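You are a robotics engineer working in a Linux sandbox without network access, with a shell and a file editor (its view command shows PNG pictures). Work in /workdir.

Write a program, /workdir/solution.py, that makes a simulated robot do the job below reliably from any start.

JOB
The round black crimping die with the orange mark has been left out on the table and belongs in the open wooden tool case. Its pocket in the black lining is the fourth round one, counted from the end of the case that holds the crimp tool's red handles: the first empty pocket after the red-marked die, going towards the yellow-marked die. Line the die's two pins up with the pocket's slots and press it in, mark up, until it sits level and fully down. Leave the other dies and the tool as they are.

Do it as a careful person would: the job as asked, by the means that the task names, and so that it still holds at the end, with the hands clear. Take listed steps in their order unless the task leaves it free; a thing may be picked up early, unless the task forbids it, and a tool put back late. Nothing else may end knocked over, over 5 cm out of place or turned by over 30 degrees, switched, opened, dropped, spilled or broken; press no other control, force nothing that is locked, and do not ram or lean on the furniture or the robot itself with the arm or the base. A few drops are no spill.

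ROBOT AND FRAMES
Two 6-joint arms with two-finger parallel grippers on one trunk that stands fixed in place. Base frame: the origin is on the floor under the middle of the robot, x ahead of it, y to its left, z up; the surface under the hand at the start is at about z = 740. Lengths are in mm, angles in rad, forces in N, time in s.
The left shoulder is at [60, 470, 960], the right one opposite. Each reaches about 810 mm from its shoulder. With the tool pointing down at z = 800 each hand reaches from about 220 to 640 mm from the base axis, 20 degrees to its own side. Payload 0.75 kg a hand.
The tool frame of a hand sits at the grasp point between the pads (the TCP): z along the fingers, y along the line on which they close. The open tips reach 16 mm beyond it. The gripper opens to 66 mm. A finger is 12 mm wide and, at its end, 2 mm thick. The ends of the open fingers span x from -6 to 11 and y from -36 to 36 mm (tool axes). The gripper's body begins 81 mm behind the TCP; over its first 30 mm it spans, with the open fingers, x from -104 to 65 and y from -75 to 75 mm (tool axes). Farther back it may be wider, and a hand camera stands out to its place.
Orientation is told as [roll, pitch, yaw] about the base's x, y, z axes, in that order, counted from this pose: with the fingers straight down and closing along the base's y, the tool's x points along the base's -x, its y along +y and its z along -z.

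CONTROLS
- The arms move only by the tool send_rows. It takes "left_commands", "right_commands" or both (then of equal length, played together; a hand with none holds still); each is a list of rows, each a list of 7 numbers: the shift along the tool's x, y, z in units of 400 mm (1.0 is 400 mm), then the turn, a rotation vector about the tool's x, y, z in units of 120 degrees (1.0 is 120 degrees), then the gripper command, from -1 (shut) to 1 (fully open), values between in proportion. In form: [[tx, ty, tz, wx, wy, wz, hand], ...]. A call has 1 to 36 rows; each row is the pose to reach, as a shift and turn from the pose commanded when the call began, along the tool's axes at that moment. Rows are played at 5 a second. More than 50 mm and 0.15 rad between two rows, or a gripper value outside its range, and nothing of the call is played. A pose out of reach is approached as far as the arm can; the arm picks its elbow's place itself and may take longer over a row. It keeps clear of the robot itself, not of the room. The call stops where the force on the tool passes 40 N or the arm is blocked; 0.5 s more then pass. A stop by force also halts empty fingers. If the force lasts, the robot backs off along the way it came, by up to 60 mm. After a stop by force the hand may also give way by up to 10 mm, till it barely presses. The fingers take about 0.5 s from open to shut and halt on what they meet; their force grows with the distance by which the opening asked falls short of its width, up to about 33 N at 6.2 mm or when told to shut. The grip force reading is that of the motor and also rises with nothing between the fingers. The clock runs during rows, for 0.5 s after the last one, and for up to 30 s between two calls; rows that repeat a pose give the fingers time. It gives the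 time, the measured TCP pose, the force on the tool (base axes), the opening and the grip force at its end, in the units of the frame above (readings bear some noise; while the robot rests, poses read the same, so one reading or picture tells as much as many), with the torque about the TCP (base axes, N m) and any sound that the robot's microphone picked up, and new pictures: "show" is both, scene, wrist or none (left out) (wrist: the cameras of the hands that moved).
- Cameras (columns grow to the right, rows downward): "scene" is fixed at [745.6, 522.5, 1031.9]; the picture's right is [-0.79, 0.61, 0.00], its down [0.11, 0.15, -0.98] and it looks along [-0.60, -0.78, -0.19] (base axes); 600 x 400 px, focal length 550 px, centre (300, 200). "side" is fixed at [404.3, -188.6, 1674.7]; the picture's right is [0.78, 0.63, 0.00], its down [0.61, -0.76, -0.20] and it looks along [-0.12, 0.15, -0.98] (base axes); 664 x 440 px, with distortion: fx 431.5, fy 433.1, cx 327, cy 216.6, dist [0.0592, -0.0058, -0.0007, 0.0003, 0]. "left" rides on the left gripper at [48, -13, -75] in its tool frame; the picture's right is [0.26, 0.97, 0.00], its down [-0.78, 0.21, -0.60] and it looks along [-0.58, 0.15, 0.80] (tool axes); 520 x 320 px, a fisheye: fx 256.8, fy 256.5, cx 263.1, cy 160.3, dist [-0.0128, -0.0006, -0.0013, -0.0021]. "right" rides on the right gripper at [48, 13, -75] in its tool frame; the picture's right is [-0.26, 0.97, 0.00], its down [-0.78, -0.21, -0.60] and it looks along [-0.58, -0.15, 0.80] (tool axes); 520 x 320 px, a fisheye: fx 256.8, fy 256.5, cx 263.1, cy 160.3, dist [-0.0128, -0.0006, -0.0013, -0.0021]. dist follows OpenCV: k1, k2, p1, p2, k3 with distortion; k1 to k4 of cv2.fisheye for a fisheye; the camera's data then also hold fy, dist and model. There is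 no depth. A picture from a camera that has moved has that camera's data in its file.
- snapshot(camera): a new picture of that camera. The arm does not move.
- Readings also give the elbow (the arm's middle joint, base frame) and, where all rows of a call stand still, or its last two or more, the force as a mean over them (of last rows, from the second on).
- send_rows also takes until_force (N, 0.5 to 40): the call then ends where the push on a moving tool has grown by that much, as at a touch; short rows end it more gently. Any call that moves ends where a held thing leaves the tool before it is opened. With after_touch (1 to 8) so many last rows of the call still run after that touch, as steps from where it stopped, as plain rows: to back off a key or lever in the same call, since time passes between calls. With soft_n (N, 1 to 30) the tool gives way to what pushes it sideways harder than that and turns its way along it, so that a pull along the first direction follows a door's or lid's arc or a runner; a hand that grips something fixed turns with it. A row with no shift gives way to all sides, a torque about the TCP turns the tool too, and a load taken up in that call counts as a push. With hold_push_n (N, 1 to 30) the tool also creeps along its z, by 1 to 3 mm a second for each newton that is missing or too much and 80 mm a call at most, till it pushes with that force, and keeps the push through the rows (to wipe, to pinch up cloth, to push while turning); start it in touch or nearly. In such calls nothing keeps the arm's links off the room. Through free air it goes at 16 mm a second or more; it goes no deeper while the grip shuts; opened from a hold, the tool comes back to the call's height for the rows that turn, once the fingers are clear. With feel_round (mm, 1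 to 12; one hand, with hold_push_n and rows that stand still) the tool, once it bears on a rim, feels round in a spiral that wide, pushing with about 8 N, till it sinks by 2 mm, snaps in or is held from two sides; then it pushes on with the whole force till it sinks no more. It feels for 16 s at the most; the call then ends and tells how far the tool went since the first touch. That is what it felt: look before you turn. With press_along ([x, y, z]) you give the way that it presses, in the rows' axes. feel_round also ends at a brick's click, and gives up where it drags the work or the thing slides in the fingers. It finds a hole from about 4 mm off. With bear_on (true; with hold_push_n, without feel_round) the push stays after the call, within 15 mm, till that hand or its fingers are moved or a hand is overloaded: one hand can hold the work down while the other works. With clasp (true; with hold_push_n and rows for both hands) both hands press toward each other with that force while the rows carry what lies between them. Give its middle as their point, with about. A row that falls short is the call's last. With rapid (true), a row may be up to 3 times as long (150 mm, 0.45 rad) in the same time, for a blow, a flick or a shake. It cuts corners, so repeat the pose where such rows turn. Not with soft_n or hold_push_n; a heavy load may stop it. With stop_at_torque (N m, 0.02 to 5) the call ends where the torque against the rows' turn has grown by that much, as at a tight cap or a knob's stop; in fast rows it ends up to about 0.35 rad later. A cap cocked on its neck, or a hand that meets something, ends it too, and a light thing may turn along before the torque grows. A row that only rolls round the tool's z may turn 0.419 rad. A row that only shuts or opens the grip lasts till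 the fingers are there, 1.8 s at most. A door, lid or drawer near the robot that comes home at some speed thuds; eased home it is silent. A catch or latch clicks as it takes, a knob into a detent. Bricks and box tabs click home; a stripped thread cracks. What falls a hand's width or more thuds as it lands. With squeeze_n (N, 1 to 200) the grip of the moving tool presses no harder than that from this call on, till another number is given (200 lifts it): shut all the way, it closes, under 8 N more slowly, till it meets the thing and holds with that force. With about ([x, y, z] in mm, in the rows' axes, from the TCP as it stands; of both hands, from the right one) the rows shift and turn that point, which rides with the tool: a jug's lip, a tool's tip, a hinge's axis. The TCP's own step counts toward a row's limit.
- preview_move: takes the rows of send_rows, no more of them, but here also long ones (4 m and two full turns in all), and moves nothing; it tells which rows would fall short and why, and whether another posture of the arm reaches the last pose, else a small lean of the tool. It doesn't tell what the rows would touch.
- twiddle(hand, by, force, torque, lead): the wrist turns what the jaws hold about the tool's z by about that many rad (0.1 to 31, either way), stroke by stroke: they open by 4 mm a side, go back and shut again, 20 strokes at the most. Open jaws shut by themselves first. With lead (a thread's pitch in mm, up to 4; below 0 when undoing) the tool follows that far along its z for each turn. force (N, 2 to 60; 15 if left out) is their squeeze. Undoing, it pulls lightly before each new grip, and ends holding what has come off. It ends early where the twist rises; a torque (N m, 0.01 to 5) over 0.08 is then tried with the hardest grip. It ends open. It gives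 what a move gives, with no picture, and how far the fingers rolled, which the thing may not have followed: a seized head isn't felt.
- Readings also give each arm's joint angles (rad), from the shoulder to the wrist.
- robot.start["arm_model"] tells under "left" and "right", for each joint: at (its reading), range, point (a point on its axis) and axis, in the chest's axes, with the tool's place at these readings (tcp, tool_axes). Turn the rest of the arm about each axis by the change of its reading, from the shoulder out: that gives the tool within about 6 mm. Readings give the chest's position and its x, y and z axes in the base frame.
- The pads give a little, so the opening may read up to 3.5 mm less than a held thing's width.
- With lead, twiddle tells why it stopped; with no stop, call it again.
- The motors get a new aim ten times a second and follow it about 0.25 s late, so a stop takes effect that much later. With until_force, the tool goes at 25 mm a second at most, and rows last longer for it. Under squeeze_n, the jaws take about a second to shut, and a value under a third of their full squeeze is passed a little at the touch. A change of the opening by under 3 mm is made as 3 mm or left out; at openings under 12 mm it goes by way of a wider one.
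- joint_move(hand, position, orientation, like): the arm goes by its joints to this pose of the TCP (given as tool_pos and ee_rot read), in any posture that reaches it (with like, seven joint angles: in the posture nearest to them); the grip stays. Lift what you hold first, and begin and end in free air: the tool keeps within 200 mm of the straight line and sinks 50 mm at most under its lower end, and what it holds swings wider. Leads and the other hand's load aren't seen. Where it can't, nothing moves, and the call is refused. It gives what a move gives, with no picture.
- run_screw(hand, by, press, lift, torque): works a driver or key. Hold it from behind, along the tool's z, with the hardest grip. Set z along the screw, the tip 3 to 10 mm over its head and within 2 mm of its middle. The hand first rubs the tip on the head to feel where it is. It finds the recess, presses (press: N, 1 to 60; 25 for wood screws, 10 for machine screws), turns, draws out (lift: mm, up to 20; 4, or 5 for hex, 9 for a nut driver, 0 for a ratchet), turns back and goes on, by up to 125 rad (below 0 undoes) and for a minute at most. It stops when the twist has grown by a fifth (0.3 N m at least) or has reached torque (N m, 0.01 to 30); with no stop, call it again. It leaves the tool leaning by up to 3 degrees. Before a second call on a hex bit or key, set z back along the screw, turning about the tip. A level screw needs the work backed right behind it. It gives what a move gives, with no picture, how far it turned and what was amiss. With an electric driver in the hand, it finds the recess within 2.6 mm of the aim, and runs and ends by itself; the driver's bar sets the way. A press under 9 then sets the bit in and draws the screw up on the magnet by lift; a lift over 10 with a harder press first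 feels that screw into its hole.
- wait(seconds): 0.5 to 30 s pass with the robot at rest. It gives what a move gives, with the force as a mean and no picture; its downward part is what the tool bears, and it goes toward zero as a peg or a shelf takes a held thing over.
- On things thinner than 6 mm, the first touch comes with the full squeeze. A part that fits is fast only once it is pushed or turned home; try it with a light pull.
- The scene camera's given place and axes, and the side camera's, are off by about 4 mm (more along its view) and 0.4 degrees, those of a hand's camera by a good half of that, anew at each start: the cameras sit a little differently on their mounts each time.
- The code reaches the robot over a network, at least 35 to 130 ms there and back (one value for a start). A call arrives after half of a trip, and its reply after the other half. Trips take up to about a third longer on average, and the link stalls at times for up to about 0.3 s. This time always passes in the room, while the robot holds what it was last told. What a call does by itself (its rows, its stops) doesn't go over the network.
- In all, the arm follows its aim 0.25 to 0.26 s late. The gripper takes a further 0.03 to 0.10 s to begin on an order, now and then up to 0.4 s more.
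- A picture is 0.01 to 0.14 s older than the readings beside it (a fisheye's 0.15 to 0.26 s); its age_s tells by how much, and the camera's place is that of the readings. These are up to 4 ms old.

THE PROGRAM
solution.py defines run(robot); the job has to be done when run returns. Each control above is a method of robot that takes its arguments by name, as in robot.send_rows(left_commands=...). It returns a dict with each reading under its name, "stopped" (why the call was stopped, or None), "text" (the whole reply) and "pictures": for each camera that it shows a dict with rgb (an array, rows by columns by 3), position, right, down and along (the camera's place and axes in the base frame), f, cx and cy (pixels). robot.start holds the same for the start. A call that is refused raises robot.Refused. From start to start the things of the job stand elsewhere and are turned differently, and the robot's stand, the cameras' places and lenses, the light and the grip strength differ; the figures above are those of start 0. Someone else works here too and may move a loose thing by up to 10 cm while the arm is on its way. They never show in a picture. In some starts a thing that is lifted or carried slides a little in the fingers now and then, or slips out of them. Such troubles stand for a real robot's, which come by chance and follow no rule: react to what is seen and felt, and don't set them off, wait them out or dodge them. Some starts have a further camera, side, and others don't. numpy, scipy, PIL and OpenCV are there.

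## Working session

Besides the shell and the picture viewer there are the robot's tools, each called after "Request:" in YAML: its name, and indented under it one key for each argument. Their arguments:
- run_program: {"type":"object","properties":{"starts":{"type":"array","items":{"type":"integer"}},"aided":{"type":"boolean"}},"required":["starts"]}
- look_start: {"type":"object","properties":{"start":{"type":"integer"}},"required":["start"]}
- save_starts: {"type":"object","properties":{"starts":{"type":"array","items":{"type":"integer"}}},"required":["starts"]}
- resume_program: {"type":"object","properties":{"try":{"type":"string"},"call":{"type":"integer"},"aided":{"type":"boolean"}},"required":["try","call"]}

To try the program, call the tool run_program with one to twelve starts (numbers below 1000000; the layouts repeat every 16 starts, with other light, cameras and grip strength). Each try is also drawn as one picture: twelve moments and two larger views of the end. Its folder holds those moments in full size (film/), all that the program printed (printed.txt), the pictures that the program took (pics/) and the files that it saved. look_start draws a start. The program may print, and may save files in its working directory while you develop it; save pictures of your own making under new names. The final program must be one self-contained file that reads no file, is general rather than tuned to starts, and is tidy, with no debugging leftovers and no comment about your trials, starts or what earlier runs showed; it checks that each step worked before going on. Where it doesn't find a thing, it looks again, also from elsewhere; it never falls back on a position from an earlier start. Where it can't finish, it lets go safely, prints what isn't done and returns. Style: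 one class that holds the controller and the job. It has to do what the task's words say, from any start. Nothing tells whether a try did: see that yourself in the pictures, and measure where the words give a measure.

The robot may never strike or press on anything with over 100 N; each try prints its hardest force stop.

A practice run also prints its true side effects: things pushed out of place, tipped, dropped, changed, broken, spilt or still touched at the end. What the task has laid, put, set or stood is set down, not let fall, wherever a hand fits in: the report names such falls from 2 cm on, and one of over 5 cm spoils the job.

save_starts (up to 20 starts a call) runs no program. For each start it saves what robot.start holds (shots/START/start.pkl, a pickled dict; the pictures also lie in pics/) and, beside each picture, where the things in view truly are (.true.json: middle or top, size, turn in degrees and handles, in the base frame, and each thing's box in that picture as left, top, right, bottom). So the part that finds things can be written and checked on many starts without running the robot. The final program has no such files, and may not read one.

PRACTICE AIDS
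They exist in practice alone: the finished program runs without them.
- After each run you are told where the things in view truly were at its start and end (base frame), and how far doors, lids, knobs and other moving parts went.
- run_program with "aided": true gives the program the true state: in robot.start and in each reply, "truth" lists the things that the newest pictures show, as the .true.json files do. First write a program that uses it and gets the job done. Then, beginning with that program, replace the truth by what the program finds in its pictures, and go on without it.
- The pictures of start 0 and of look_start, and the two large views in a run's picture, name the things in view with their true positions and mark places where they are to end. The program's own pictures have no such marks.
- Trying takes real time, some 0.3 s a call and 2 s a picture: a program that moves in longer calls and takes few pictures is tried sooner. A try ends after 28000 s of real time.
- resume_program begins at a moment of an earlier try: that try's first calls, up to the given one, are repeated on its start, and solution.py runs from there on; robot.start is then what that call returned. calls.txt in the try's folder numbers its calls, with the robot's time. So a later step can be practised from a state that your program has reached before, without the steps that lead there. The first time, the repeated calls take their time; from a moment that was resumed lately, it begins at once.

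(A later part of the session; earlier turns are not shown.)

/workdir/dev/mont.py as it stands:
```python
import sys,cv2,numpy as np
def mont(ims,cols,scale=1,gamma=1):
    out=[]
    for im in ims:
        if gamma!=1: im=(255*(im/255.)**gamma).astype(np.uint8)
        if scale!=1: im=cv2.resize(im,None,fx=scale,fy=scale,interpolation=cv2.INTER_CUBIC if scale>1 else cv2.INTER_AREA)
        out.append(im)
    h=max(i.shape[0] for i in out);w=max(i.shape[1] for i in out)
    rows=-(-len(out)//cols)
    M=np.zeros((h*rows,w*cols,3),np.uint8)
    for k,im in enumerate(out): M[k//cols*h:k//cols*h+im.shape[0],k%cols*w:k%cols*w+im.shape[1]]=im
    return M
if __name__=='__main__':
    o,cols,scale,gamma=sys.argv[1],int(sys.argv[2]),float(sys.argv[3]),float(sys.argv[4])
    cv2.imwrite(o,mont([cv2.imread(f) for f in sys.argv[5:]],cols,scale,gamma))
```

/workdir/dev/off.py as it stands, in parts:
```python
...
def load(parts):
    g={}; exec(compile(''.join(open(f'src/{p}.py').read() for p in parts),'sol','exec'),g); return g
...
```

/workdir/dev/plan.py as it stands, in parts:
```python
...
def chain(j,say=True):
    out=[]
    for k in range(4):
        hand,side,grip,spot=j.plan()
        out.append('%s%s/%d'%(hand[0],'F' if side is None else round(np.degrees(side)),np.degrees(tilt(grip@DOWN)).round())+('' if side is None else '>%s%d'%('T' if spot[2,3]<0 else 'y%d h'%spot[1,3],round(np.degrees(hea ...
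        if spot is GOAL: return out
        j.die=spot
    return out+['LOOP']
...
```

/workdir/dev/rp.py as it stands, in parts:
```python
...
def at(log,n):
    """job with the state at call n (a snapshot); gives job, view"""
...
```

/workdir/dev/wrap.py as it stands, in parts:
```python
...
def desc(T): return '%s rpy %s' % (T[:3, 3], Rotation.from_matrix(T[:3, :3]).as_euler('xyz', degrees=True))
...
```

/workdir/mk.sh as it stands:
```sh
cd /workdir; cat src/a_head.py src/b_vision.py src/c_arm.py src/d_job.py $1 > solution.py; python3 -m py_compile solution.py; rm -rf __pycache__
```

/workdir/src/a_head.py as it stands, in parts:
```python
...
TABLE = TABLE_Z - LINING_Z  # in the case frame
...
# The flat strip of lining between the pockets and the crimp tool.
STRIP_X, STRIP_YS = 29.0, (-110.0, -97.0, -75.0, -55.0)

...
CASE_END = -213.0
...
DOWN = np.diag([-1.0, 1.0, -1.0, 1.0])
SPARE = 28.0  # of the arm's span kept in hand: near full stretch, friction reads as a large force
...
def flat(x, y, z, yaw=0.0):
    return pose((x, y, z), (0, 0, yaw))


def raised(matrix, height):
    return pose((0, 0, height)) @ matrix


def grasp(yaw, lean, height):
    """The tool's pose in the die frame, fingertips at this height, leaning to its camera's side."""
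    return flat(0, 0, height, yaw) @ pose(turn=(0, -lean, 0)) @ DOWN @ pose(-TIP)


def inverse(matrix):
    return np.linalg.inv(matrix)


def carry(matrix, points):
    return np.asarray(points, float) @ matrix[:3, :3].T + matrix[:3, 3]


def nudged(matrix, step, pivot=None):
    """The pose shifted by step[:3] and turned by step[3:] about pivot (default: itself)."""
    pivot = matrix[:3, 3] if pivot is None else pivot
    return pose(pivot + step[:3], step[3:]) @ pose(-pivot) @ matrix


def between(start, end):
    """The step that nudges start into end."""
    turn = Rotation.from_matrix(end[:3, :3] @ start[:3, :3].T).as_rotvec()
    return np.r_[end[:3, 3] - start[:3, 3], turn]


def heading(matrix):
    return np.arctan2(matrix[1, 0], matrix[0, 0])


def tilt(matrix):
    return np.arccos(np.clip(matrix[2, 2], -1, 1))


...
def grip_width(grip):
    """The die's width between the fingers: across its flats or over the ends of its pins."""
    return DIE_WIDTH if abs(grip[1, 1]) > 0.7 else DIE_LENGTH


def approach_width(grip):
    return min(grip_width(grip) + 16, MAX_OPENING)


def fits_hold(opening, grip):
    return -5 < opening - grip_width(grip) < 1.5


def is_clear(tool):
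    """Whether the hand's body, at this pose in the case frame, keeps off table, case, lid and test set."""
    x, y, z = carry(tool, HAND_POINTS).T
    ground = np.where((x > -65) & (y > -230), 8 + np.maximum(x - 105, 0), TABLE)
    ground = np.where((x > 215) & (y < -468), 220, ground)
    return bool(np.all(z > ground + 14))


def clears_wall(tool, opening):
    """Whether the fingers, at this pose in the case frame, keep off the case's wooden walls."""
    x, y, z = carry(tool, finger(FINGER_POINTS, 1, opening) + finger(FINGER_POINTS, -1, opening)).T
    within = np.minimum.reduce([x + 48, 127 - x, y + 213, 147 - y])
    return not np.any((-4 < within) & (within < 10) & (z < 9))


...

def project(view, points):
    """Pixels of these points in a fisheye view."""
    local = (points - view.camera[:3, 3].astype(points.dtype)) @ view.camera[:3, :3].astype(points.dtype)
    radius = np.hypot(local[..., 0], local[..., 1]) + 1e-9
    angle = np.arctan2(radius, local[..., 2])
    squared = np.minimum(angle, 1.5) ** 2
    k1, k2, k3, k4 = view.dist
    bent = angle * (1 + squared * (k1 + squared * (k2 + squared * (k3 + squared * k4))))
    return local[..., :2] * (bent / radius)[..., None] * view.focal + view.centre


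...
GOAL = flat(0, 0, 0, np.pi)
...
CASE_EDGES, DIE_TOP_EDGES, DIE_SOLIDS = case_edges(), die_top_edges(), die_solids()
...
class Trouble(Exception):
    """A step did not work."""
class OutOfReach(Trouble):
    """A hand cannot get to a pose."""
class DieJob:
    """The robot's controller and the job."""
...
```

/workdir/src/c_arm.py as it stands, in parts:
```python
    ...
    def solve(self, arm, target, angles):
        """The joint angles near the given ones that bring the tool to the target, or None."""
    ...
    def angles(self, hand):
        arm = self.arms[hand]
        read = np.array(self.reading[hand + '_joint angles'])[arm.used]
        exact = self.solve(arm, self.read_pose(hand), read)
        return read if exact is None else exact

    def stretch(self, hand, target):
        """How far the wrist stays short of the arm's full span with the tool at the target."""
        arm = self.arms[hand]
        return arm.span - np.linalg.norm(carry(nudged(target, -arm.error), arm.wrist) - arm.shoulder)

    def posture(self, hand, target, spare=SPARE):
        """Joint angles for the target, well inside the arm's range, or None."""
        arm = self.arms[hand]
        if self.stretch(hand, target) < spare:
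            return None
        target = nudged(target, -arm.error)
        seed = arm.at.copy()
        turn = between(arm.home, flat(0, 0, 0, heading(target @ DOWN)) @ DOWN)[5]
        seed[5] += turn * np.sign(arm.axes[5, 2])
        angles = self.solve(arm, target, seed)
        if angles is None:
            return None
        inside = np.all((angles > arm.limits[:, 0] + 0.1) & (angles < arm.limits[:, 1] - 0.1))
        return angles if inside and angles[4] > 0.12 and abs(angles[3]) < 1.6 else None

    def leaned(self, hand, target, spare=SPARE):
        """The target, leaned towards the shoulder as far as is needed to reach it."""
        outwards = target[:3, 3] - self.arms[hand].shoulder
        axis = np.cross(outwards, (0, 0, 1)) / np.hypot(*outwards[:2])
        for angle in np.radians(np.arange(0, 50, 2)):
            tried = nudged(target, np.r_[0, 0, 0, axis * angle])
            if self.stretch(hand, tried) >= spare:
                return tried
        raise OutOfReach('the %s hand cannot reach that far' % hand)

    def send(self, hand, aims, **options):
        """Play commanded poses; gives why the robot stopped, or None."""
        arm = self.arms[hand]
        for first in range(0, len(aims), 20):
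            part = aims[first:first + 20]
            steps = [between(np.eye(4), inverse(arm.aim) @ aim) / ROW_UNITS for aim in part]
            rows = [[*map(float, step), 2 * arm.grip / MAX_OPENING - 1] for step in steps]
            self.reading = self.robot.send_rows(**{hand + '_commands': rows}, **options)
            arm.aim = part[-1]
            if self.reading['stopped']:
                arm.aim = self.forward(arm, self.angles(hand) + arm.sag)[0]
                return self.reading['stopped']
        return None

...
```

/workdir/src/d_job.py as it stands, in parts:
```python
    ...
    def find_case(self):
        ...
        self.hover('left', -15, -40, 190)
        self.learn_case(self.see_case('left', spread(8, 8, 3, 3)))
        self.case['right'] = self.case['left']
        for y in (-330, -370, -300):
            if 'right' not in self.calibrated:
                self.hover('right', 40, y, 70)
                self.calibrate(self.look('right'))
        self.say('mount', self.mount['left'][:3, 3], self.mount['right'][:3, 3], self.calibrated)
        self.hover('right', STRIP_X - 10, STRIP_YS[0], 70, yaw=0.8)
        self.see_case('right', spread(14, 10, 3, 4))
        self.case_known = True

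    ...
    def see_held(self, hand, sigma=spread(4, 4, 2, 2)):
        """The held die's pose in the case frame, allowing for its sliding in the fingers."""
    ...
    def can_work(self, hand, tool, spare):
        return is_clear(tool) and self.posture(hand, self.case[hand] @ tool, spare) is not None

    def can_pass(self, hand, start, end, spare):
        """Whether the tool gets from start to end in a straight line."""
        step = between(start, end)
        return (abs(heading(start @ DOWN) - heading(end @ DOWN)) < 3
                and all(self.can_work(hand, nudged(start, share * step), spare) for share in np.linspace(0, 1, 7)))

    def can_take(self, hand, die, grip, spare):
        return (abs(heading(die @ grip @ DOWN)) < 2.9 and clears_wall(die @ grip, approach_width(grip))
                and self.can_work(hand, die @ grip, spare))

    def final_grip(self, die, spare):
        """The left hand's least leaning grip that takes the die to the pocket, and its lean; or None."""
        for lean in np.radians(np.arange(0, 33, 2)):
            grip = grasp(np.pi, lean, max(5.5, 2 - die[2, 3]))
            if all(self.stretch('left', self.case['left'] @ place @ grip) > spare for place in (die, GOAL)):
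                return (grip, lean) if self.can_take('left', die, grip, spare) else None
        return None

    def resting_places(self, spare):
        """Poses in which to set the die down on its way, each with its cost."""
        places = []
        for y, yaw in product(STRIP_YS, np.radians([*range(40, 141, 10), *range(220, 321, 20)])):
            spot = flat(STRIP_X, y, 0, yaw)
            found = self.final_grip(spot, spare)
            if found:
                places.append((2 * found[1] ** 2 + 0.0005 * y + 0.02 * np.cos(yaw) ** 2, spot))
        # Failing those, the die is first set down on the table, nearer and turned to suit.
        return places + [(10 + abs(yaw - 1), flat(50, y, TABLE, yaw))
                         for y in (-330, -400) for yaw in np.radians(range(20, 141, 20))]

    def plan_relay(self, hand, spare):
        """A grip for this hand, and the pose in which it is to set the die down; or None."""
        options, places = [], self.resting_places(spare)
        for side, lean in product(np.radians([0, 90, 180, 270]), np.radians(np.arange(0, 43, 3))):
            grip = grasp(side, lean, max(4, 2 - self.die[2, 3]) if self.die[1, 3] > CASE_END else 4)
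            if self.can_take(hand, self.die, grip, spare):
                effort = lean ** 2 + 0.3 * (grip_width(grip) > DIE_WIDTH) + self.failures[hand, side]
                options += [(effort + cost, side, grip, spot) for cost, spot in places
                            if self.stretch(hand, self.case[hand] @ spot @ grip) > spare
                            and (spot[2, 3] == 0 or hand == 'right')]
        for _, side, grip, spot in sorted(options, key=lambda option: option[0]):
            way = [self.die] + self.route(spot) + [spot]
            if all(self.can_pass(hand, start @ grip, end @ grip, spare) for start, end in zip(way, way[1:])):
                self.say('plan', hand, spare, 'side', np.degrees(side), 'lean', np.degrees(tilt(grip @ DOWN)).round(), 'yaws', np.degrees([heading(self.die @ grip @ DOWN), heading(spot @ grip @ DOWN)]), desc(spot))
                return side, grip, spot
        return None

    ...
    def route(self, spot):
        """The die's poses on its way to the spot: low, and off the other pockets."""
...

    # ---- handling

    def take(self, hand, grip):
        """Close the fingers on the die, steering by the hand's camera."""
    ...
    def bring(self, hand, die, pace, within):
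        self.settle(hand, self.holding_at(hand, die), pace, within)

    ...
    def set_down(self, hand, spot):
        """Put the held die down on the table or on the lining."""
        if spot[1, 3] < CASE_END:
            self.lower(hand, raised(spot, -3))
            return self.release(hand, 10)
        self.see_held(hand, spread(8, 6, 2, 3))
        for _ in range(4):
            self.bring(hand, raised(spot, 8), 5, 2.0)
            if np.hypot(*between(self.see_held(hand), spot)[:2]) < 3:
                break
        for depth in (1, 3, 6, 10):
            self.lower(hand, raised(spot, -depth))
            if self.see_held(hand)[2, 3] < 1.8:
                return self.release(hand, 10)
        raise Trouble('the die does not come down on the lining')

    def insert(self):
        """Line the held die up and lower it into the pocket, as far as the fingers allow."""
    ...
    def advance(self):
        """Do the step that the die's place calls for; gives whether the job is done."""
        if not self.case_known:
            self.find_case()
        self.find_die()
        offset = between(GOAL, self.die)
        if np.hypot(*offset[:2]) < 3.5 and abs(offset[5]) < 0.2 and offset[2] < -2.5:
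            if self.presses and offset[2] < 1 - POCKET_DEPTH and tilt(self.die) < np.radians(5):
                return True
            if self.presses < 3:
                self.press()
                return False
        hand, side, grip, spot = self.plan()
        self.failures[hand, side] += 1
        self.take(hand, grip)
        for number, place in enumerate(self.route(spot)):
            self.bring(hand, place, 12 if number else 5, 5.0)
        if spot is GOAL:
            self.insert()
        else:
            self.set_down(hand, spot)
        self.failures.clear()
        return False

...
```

```bash
cd /workdir && python3 - <<'E'
s=open('src/d_job.py').read()
a=s.index('    def can_pass('); b=s.index('    # ---- handling')
s=s[:a]+'''    def can_take(self, hand, die, grip, spare):
        return (abs(heading(die @ grip @ DOWN)) < 2.9 and clears_wall(die @ grip, approach_width(grip))
                and self.can_work(hand, die @ grip, spare))

    def can_carry(self, hand, die, grip, spot, spare):
        """Whether the hand can take the die with this grip and bring it to the spot."""
        way = [place @ grip for place in [die] + route(die, spot) + [spot]]
        return self.can_take(hand, die, grip, spare) and all(
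            abs(heading(start @ DOWN) - heading(end @ DOWN)) < 3
            and all(self.can_work(hand, nudged(start, share * between(start, end)), spare)
                    for share in (0.25, 0.5, 0.75, 1))
            for start, end in zip(way, way[1:]))

    def final_move(self, die, spare):
        """The left hand's least leaning way to take the die from here to the pocket, or None."""
        for lean in np.radians(np.arange(0, 33, 2)):
            grip = grasp(np.pi, lean, max(5.5, 2 - die[2, 3]))
            if all(self.stretch('left', self.case['left'] @ place @ grip) > spare for place in (die, GOAL)):
                move = SimpleNamespace(hand='left', side=None, grip=grip, spot=GOAL, cost=2 * lean ** 2)
                return move if self.can_take('left', die, grip, spare) else None
        return None

    def grips(self, hand, sides):
        """Grips with their costs: upright is best, and the flats hold better than the pins or corners."""
        height = max(4, 2 - self.die[2, 3]) if self.die[1, 3] > CASE_END else 4
        for side, lean in product(sides, np.radians(np.arange(0, 46, 3))):
            cost = lean ** 2 + (side % 180 != 0) * 0.3 + (side % 90 != 0) + self.failures[hand, side]
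            yield SimpleNamespace(hand=hand, side=side, grip=grasp(np.radians(side), lean, height), cost=cost)

    def relay_moves(self, hand, spare):
        """Ways, best first, to set the die on the strip such that the left hand can go on with it."""
        moves, grips = [], list(self.grips(hand, range(0, 360, 90)))
        for y, yaw in product(STRIP_YS, np.radians([*range(40, 141, 10), *range(220, 321, 20)])):
            spot = flat(STRIP_X, y, 0, yaw)
            final = self.final_move(spot, spare)
            if final:
                cost = final.cost + 0.0005 * y + 0.05 * np.cos(yaw) ** 2 + 0.1 * (y == STRIP_YS[0])
                moves += [SimpleNamespace(**{**vars(move), 'spot': spot, 'cost': move.cost + cost})
                          for move in grips if self.stretch(hand, self.case[hand] @ spot @ move.grip) > spare]
        return sorted(moves, key=lambda move: move.cost)

    def table_move(self, relay, spare):
        """A way to set the die down nearer on the table, turned to suit this relay move; or None."""
        spots = [flat(50, y, TABLE, heading(relay.spot) + turn)
                 for turn in (-0.4, 0, -0.8, 0.4, -1.2) for y in (-330, -400)]
        spots = [spot for spot in spots if self.can_carry('right', spot, relay.grip, relay.spot, spare)]
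        for move in sorted(self.grips('right', range(0, 360, 45)), key=lambda move: move.cost):
            if self.can_take('right', self.die, move.grip, spare):
                for move.spot in spots:
                    if self.can_carry('right', self.die, move.grip, move.spot, spare):
                        return move
        return None

    def plan(self):
        """The hand, grip and goal of the die's next move."""
        in_case = self.die[1, 3] > CASE_END
        for spare in (SPARE, SPARE / 2):
            move = self.final_move(self.die, spare) if in_case and self.failures['left', None] < 3 else None
            if move:
                return move
            for hand in ('left', 'right') if in_case else ('right',):
                relays = self.relay_moves(hand, spare)
                usable = {id(move.grip): move.grip for move in relays}
                usable = {key for key, grip in usable.items() if self.can_take(hand, self.die, grip, spare)}
                for move in relays:
                    if id(move.grip) in usable and self.can_carry(hand, self.die, move.grip, move.spot, spare):
                        return move
            for relay in relays[:30:10]:
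                move = self.table_move(relay, spare)
                if move:
                    return move
        raise Trouble('neither hand finds a way to take the die')

'''+s[b:]
s=s.replace('''        hand, side, grip, spot = self.plan()
        self.failures[hand, side] += 1
        self.take(hand, grip)
        for number, place in enumerate(self.route(spot)):
            self.bring(hand, place, 12 if number else 5, 5.0)
        if spot is GOAL:
            self.insert()
        else:
            self.set_down(hand, spot)
''','''        move = self.plan()
        self.say('PLAN', move.hand, 'side', move.side, 'lean', np.degrees(tilt(move.grip @ DOWN)).round(), 'yaws', np.degrees([heading(self.die @ move.grip @ DOWN), heading(move.spot @ move.grip @ DOWN)]), desc(move.spot))
        self.failures[move.hand, move.side] += 1
        self.take(move.hand, move.grip)
        for number, place in enumerate(route(self.die, move.spot)):
            self.bring(move.hand, place, 12 if number else 5, 5.0)
        if move.spot is GOAL:
            self.insert()
        else:
            self.set_down(move.hand, move.spot)
''')
s=s.replace("STRIP_X - 10, STRIP_YS[0], 70","STRIP_X - 10, -110, 70")
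open('src/d_job.py','w').write(s)
s=open('src/a_head.py').read()
s=s.replace("(-110.0, -97.0, -75.0, -55.0)","(-118.0, -110.0, -97.0, -75.0, -55.0)")
s=s.replace('''def project(view''','''def route(die, spot):
    """The die's poses on its way to the spot (case frame): low, and off the other pockets."""
    start, end = die[:2, 3], spot[:2, 3]
    if start[1] > CASE_END:
        if end[1] > CASE_END:
            bend = [flat(STRIP_X, -8, 14, heading(die))] if spot is GOAL and start[1] < -20 else []
            return [raised(die, 14 - min(die[2, 3], 0))] + bend + [raised(spot, 14)]
        gate = flat(start[0], -275, 0, heading(die))
        return [raised(die, 22 - die[2, 3]), raised(gate, 22), raised(gate, TABLE + 18), raised(spot, 18)]
    if end[1] > CASE_END:
        gate = flat(end[0], -275, 0, heading(spot))
        return [raised(die, 18), raised(gate, TABLE + 18), raised(gate, 22), raised(spot, 22)]
    return [raised(die, 18), raised(spot, 18)]


def project(view''')
s=s.replace("abs(grip[1, 1]) > 0.7 else","abs(grip[1, 1]) > 0.5 else").replace("grip_width(grip) < 1.5","grip_width(grip) < 3")
open('src/a_head.py','w').write(s)
s=open('dev/plan.py').read()
s=s.replace("hand,side,grip,spot=j.plan()","m=j.plan(); hand,side,grip,spot=m.hand,m.side,m.grip,m.spot").replace("round(np.degrees(side))","side")
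open('dev/plan.py','w').write(s)
E
time python3 dev/plan.py 200
```

```text
0 [390.  77. 762.] [  71. -365.] -143 ['r180/0>y-97 h100', 'lF/10'] 0.3
1 [390. 177. 762.] [ 123. -385.] -35 ['r0/21>y-110 h70', 'lF/0'] 0.3
2 [440. 127. 762.] [ 168. -351.] 45 ['r0/27>y-75 h70', 'lF/6'] 0.2
3 [440. 127. 762.] [ 124. -376.] -129 ['r180/30>y-55 h-120', 'lF/0'] 0.2
4 [390. 127. 762.] [ 160. -394.] -160 ['r180/9>y-110 h-120', 'lF/0'] 0.3
5 [440. 177. 762.] [  39. -349.] -98 ['r180/30>y-110 h-120', 'lF/0'] 0.2
6 [440.  77. 762.] [ 102. -388.] 78 ['r0/24>y-55 h90', 'lF/12'] 0.2
7 [440.  77. 762.] [ 123. -345.] 18 ['r0/21>y-55 h80', 'lF/14'] 0.2
8 [440. 127. 762.] [  85. -425.] -45 ['r0/27>y-75 h70', 'lF/6'] 0.2
9 [440. 127. 762.] [  96. -427.] -104 ['r0/27>y-75 h60', 'lF/10'] 0.2
10 neither hand finds a way to take the die
11 [490.  77. 762.] [ 182. -337.] 72 ['r270/27>y-55 h140', 'lF/18'] 0.2
12 [440.  77. 762.] [  44. -348.] 59 ['r0/24>y-55 h90', 'lF/12'] 0.2
13 [390. 127. 762.] [ 162. -345.] -166 ['r180/9>y-110 h-120', 'lF/0'] 0.3
14 [490.  77. 762.] [  39. -339.] -61 ['r0/0>T94', 'r270/27>y-55 h140', 'lF/18'] 0.6
15 [490. 127. 762.] [  92. -365.] 175 ['r270/27>y-110 h130', 'lF/20'] 0.2
NONE 0 [490. 177.] [ 182. -352.] 30.0 [ 182. -352.  -22.] rpy [ 0.  0. 31.] 1
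NONE 1 [490. 177.] [  52. -441.] -68.0 [  52. -441.  -22.] rpy [  0.   0. -67.] 1
NONE 1 [390. 127.] [ 279. -402.] -172.0 [ 279. -402.  -22.] rpy [   0.    0. -171.] 2
NONE 1 [490. 177.] [ 215. -271.] 62.0 [ 215. -271.  -22.] rpy [ 0.  0. 63.] 1
NONE 1 [490. 177.] [ 241. -336.] -90.0 [ 241. -336.  -22.] rpy [  0.   0. -89.] 1
NONE 0 [490. 177.] [ 139. -402.] 77.0 [ 139. -402.  -22.] rpy [ 0.  0. 78.] 1
NONE 0 [490. 177.] [ 187. -394.] -85.0 [ 187. -394.  -22.] rpy [  0.   0. -85.] 1
NONE 0 [490. 177.] [ 160. -417.] -1.0 [ 160. -417.  -22.] rpy [ 0.  0. -1.] 1
NONE 1 [440. 177.] [ 209. -397.] 90.0 [ 209. -397.  -22.] rpy [ 0.  0. 91.] 2
NONE 0 [490. 177.] [  39. -362.] -40.0 [  39. -362.  -22.] rpy [  0.   0. -40.] 5
NONE 1 [490.  77.] [ 264. -389.] 159.0 [ 264. -389.  -22.] rpy [  0.   0. 159.] 2
Counter({2: 160, 3: 27})
real	1m23.479s
user	1m23.455s
sys	0m0.091s
```

```bash
cd /workdir && cat > dev/p10.py <<'E'
exec(open('dev/rp.py').read())
np.set_printoptions(precision=0)
st=pickle.load(open(f'shots/10/start.pkl','rb'))
j=DieJob(SimpleNamespace(start=st)); j.case={h:flat(490,177,762) for h in j.arms}
j.die=flat(79,-319,TABLE,np.radians(-84))
for spare in (28,14):
  R=j.relay_moves('right',spare); print(len(R))
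  for m in R[:14]:
    t=m.spot@m.grip; a=j.arms['right']; T=j.case['right']@t
    seed=a.at.copy(); seed[5]+=between(a.home, flat(0, 0, 0, heading(T @ DOWN)) @ DOWN)[5]*np.sign(a.axes[5,2]); q=j.solve(a,T,seed)
    print(m.side,np.degrees(tilt(m.grip@DOWN)).round(),m.spot[1,3],np.degrees(heading(m.spot)).round(),round(m.cost,2),'clear',is_clear(t),'q',None if q is None else np.degrees(q),end=' ')
    print([int(j.can_carry('right',flat(50,y,TABLE,heading(m.spot)+turn),m.grip,m.spot,spare)) for y in (-330,-400) for turn in (-1.2,-.8,-.4,0,.4)])
m=R[0]
for turn in (-1.2,-.4,.4):
  d=flat(50,-330,TABLE,heading(m.spot)+turn)
  for p in [d]+route(d,m.spot)+[m.spot]:
    t=p@m.grip;T=j.case['right']@t
    seed=a.at.copy(); seed[5]+=between(a.home, flat(0, 0, 0, heading(T @ DOWN)) @ DOWN)[5]*np.sign(a.axes[5,2]); q=j.solve(a,T,seed)
    print(turn,p[:3,3],is_clear(t),np.degrees(q))
E
python3 dev/p10.py
```

```text
25
270 39.0 -110.0 130.0 0.79 clear True q [ 52.  63.  48. -14.  31.  21.] [0, 0, 0, 0, 0, 0, 0, 0, 0, 0]
270 39.0 -110.0 140.0 0.8 clear True q [49. 63. 49.  1. 29. -1.] [0, 0, 0, 1, 1, 0, 0, 0, 1, 1]
270 36.0 -118.0 130.0 0.84 clear True q [ 51.  63.  46. -11.  36.  18.] [1, 1, 1, 1, 1, 1, 1, 1, 1, 1]
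270 42.0 -97.0 130.0 0.85 clear True q [ 53.  65.  46. -18.  29.  25.] [0, 0, 0, 0, 0, 0, 0, 0, 0, 0]
270 36.0 -118.0 140.0 0.85 clear True q [49. 63. 47.  1. 34. -2.] [1, 1, 1, 1, 1, 1, 1, 0, 1, 1]
270 42.0 -97.0 140.0 0.86 clear True q [50. 64. 48. -0. 26.  0.] [0, 0, 0, 1, 1, 0, 0, 0, 0, 1]
270 42.0 -110.0 130.0 0.86 clear True q [ 52.  62.  52. -18.  26.  25.] [0, 0, 0, 0, 0, 0, 0, 0, 0, 0]
270 42.0 -110.0 140.0 0.87 clear True q [49. 61. 54.  1. 23. -2.] [0, 0, 0, 1, 1, 0, 0, 0, 0, 1]
270 42.0 -110.0 120.0 0.88 clear True q [ 54.  64.  48. -31.  33.  45.] [0, 0, 1, 0, 0, 1, 1, 0, 0, 0]
270 39.0 -118.0 120.0 0.9 clear True q [ 53.  63.  47. -25.  35.  40.] [0, 0, 1, 0, 0, 1, 1, 1, 0, 0]
270 39.0 -118.0 130.0 0.91 clear True q [ 51.  61.  51. -14.  30.  21.] [0, 0, 0, 0, 0, 0, 0, 0, 0, 0]
270 39.0 -118.0 140.0 0.92 clear True q [49. 61. 52.  2. 28. -2.] [0, 0, 0, 1, 1, 0, 0, 0, 1, 1]
270 45.0 -97.0 130.0 0.93 clear True q [ 53.  63.  51. -23.  23.  31.] [0, 0, 0, 0, 0, 0, 0, 0, 0, 0]
270 45.0 -97.0 140.0 0.94 clear True q [50. 62. 52. -0. 20.  0.] [0, 0, 0, 0, 0, 0, 0, 0, 0, 0]
53
0 42.0 -75.0 50.0 0.52 clear True q [52. 70. 36. -2. 32.  3.] [0, 0, 0, 0, 0, 0, 0, 0, 0, 0]
0 42.0 -110.0 80.0 0.57 clear True q [ 42.  68.  38.  36.  44. -58.] [0, 0, 0, 0, 0, 0, 0, 0, 0, 0]
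0 45.0 -75.0 60.0 0.59 clear True q [ 49.  68.  41.  17.  28. -23.] [0, 0, 0, 0, 0, 0, 0, 0, 0, 0]
180 45.0 -75.0 -120.0 0.59 clear True q [ 49.  68.  41.  17.  28. -23.] [0, 0, 0, 0, 0, 0, 0, 0, 0, 0]
0 45.0 -75.0 50.0 0.6 clear True q [52. 67. 42. -3. 26.  3.] [0, 0, 0, 0, 0, 0, 0, 0, 0, 0]
0 45.0 -75.0 40.0 0.61 clear True q [ 54.  69.  39. -21.  29.  28.] [0, 0, 0, 0, 0, 0, 0, 0, 0, 0]
180 45.0 -75.0 -140.0 0.61 clear True q [ 54.  69.  39. -21.  29.  28.] [0, 0, 0, 0, 0, 0, 0, 0, 0, 0]
0 45.0 -97.0 80.0 0.61 clear True q [ 43.  70.  36.  39.  42. -59.] [0, 0, 0, 0, 0, 0, 0, 0, 0, 0]
270 33.0 -110.0 140.0 0.63 clear True q [49. 67. 37.  1. 43. -1.] [0, 0, 0, 0, 0, 0, 0, 0, 0, 0]
0 45.0 -110.0 80.0 0.65 clear True q [ 42.  67.  43.  42.  40. -64.] [0, 0, 0, 0, 0, 0, 0, 0, 0, 0]
270 36.0 -110.0 130.0 0.68 clear True q [ 51.  65.  42. -11.  38.  18.] [0, 0, 0, 0, 0, 0, 0, 0, 0, 0]
270 36.0 -97.0 140.0 0.69 clear True q [50. 68. 36. -0. 40.  0.] [0, 0, 0, 0, 0, 0, 0, 0, 0, 0]
270 36.0 -110.0 140.0 0.69 clear True q [49. 65. 44.  1. 36. -1.] [0, 0, 0, 0, 0, 0, 0, 0, 0, 0]
270 36.0 -110.0 120.0 0.69 clear True q [ 54.  68.  37. -20.  43.  34.] [0, 0, 0, 0, 0, 0, 0, 0, 0, 0]
-1.2 [  50. -330.  -22.] False [ 46.  52.  79. -58.  46. 106.]
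-1.2 [  50. -330.   -4.] True [ 46.  49.  79. -56.  47. 104.]
-1.2 [  29. -275.   -4.] True [ 36.  42.  94.  77.  10. -87.]
-1.2 [  29. -275.   22.] True [ 36.  39.  95.  61.  11. -71.]
-1.2 [ 29. -75.  22.] True [52. 67. 37. -2. 34.  3.]
-1.2 [ 29. -75.   0.] True [52. 70. 36. -2. 32.  3.]
-0.4 [  50. -330.  -22.] True [  36.   43.   99. -119.    6.  125.]
-0.4 [  50. -330.   -4.] True [  36.   40.   99. -100.    6.  106.]
-0.4 [  29. -275.   -4.] True [ 36.  42.  94.  77.  10. -87.]
-0.4 [  29. -275.   22.] True [ 36.  39.  95.  61.  11. -71.]
-0.4 [ 29. -75.  22.] True [52. 67. 37. -2. 34.  3.]
-0.4 [ 29. -75.   0.] True [52. 70. 36. -2. 32.  3.]
0.4 [  50. -330.  -22.] True [  22.   48.   87.   66.   34. -104.]
0.4 [  50. -330.   -4.] True [  22.   45.   88.   64.   35. -101.]
0.4 [  29. -275.   -4.] True [ 36.  42.  94.  77.  10. -87.]
0.4 [  29. -275.   22.] True [ 36.  39.  95.  61.  11. -71.]
0.4 [ 29. -75.  22.] True [52. 67. 37. -2. 34.  3.]
0.4 [ 29. -75.   0.] True [52. 70. 36. -2. 32.  3.]
```

```bash
cd /workdir && python3 - <<'E'
s=open('src/c_arm.py').read()
a=s.index('    def leaned('); b=s.index('    def send(')
s=s[:a]+'''    def leaned(self, hand, target, spare=SPARE):
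        """The target, leaned towards the shoulder as far as is needed to reach it."""
        for angle in np.radians(np.arange(0, 50, 2)):
            tried = self.tipped(hand, target, angle)
            if self.stretch(hand, tried) >= spare:
                return tried
        raise OutOfReach('the %s hand cannot reach that far' % hand)

    def tipped(self, hand, target, angle):
        outwards = target[:3, 3] - self.arms[hand].shoulder
        return nudged(target, np.r_[0, 0, 0, outwards[1], -outwards[0], 0] * angle / np.hypot(*outwards[:2]))

'''+s[b:]
s=s.replace("(angles > arm.limits[:, 0] + 0.1) & (angles < arm.limits[:, 1] - 0.1)","(angles > arm.limits[:, 0] + 0.06) & (angles < arm.limits[:, 1] - 0.06)")
s=s.replace("angles[4] > 0.12 and abs(angles[3]) < 1.6","angles[4] > 0.25 and abs(angles[3]) < 1.3")
open('src/c_arm.py','w').write(s)
s=open('src/d_job.py').read()
a=s.index('    def relay_moves('); b=s.index('    # ---- handling')
s=s[:a]+'''    def relay_moves(self, hand, spare):
        """Ways, best first, to set the die on the strip such that the left hand can go on with it."""
        moves, grips, case = [], list(self.grips(hand, range(0, 360, 90))), self.case[hand]
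        for y, yaw in product(STRIP_YS, np.radians([*range(40, 141, 10), *range(220, 321, 20)])):
            final = self.final_move(flat(STRIP_X, y, 0, yaw), spare)
            if final is None:
                continue
            cost = final.cost + 0.0005 * y + 0.05 * np.cos(yaw) ** 2 + 0.1 * (y == STRIP_YS[0])
            # At the end of its reach the hand may set the die down on an edge, tipped a little.
            for tip in (0, 0.1, 0.2):
                spot = inverse(case) @ self.tipped(hand, case @ flat(STRIP_X, y, 0, yaw), tip)
                spot = raised(spot, -clearance(spot))
                moves += [SimpleNamespace(**{**vars(move), 'spot': spot, 'cost': move.cost + cost + tip})
                          for move in grips if self.stretch(hand, case @ spot @ move.grip) > spare]
        return sorted(moves, key=lambda move: move.cost)

    def table_move(self, relays, spare):
        """A way to set the die down nearer on the table, turned to suit one of these moves; or None."""
        for relay in relays[:40]:
            spots = [flat(50, y, TABLE, heading(relay.spot) + turn)
                     for turn in (-0.4, 0, -0.8, 0.4) for y in (-330, -400)]
            spots = [spot for spot in spots if self.can_carry('right', spot, relay.grip, relay.spot, spare)]
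            if len(spots) > 2:
                break
        else:
            return None
        for move in sorted(self.grips('right', range(0, 360, 45)), key=lambda move: move.cost):
            if self.can_take('right', self.die, move.grip, spare):
                for move.spot in spots:
                    if self.can_carry('right', self.die, move.grip, move.spot, spare):
                        return move
        return None

    def plan(self):
        """The hand, grip and goal of the die's next move."""
        in_case = self.die[1, 3] > CASE_END
        for spare in (SPARE, SPARE / 2):
            move = self.final_move(self.die, spare) if in_case and self.failures['left', None] < 3 else None
            if move:
                return move
            for hand in ('left', 'right') if in_case else ('right',):
                relays = self.relay_moves(hand, spare)
                usable = {(move.side, move.lean) for move in self.grips(hand, range(0, 360, 90))
                          if self.can_take(hand, self.die, move.grip, spare)}
                for move in [move for move in relays if (move.side, move.lean) in usable][:150]:
                    if self.can_carry(hand, self.die, move.grip, move.spot, spare):
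                        return move
            move = self.table_move(relays, spare)
            if move:
                return move
        raise Trouble('neither hand finds a way to take the die')

'''+s[b:]
s=s.replace("yield SimpleNamespace(hand=hand, side=side, grip=grasp(np.radians(side), lean, height), cost=cost)","""grip = grasp(np.radians(side), lean, height)
            yield SimpleNamespace(hand=hand, side=side, lean=lean, grip=grip, cost=cost)""")
s=s.replace("if self.see_held(hand)[2, 3] < 1.8:","if clearance(self.see_held(hand)) < 1.2:")
open('src/d_job.py','w').write(s)
s=open('src/a_head.py').read()
s=s.replace('''def approach_width(grip):''','''def clearance(die):
    """The height of the die's lowest point."""
    return carry(die, np.vstack(DIE_SOLIDS))[:, 2].min()


def approach_width(grip):''')
open('src/a_head.py','w').write(s)
s=open('dev/plan.py').read()
s=s.replace("round(np.degrees(heading(spot))))))","round(np.degrees(heading(spot))))+'t%d'%np.degrees(tilt(spot)).round()))").replace("j.die=spot","j.die=flat(*spot[:2,3],min(spot[2,3],0),heading(spot))")
open('dev/plan.py','w').write(s)
E
time python3 dev/plan.py 150
```

```text
0 [390.  77. 762.] [  71. -365.] -143 ['r180/0>y-97 h100t0', 'lF/10'] 0.5
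1 [390. 177. 762.] [ 123. -385.] -35 ['r0/21>y-110 h70t0', 'lF/0'] 0.5
2 [440. 127. 762.] [ 168. -351.] 45 ['r0/27>y-75 h70t0', 'lF/6'] 0.4
3 [440. 127. 762.] [ 124. -376.] -129 ['r180/30>y-55 h-120t0', 'lF/0'] 0.4
4 [390. 127. 762.] [ 160. -394.] -160 ['r180/9>y-110 h-120t0', 'lF/0'] 0.5
5 [440. 177. 762.] [  39. -349.] -98 ['r0/24>y-110 h70t6', 'lF/0'] 0.5
6 [440.  77. 762.] [ 102. -388.] 78 ['r0/24>y-55 h90t0', 'lF/12'] 0.3
7 [440.  77. 762.] [ 123. -345.] 18 ['r0/21>y-55 h80t0', 'lF/14'] 0.3
8 [440. 127. 762.] [  85. -425.] -45 ['r0/18>y-97 h90t6', 'lF/10'] 0.4
9 [440. 127. 762.] [  96. -427.] -104 ['r0/27>y-75 h60t0', 'lF/10'] 0.5
10 [490. 177. 762.] [  79. -319.] -84 ['r90/12>T58t0', 'r0/33>y-110 h81t11', 'lF/20'] 1.2
11 [490.  77. 762.] [ 182. -337.] 72 ['r270/27>y-55 h140t0', 'lF/18'] 0.2
12 [440.  77. 762.] [  44. -348.] 59 ['r0/24>y-55 h90t0', 'lF/12'] 0.3
13 [390. 127. 762.] [ 162. -345.] -166 ['r180/9>y-110 h-120t0', 'lF/0'] 0.5
14 [490.  77. 762.] [  39. -339.] -61 ['r0/24>y-75 h101t11', 'lF/28'] 0.3
15 [490. 127. 762.] [  92. -365.] 175 ['r270/27>y-110 h130t0', 'lF/20'] 0.3
NONE 1 [490. 177.] [ 215. -271.] 62.0 [ 215. -271.  -22.] rpy [ 0.  0. 63.] 1
NONE 1 [490. 177.] [ 241. -336.] -90.0 [ 241. -336.  -22.] rpy [  0.   0. -89.] 1
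Counter({2: 130, 3: 17})
real	1m25.608s
user	1m25.552s
sys	0m0.100s
```

```bash
cd /workdir && bash mk.sh dev/wrap.py && python3 -m pyflakes solution.py 2>/dev/null | head
```

```text
(no output)
```

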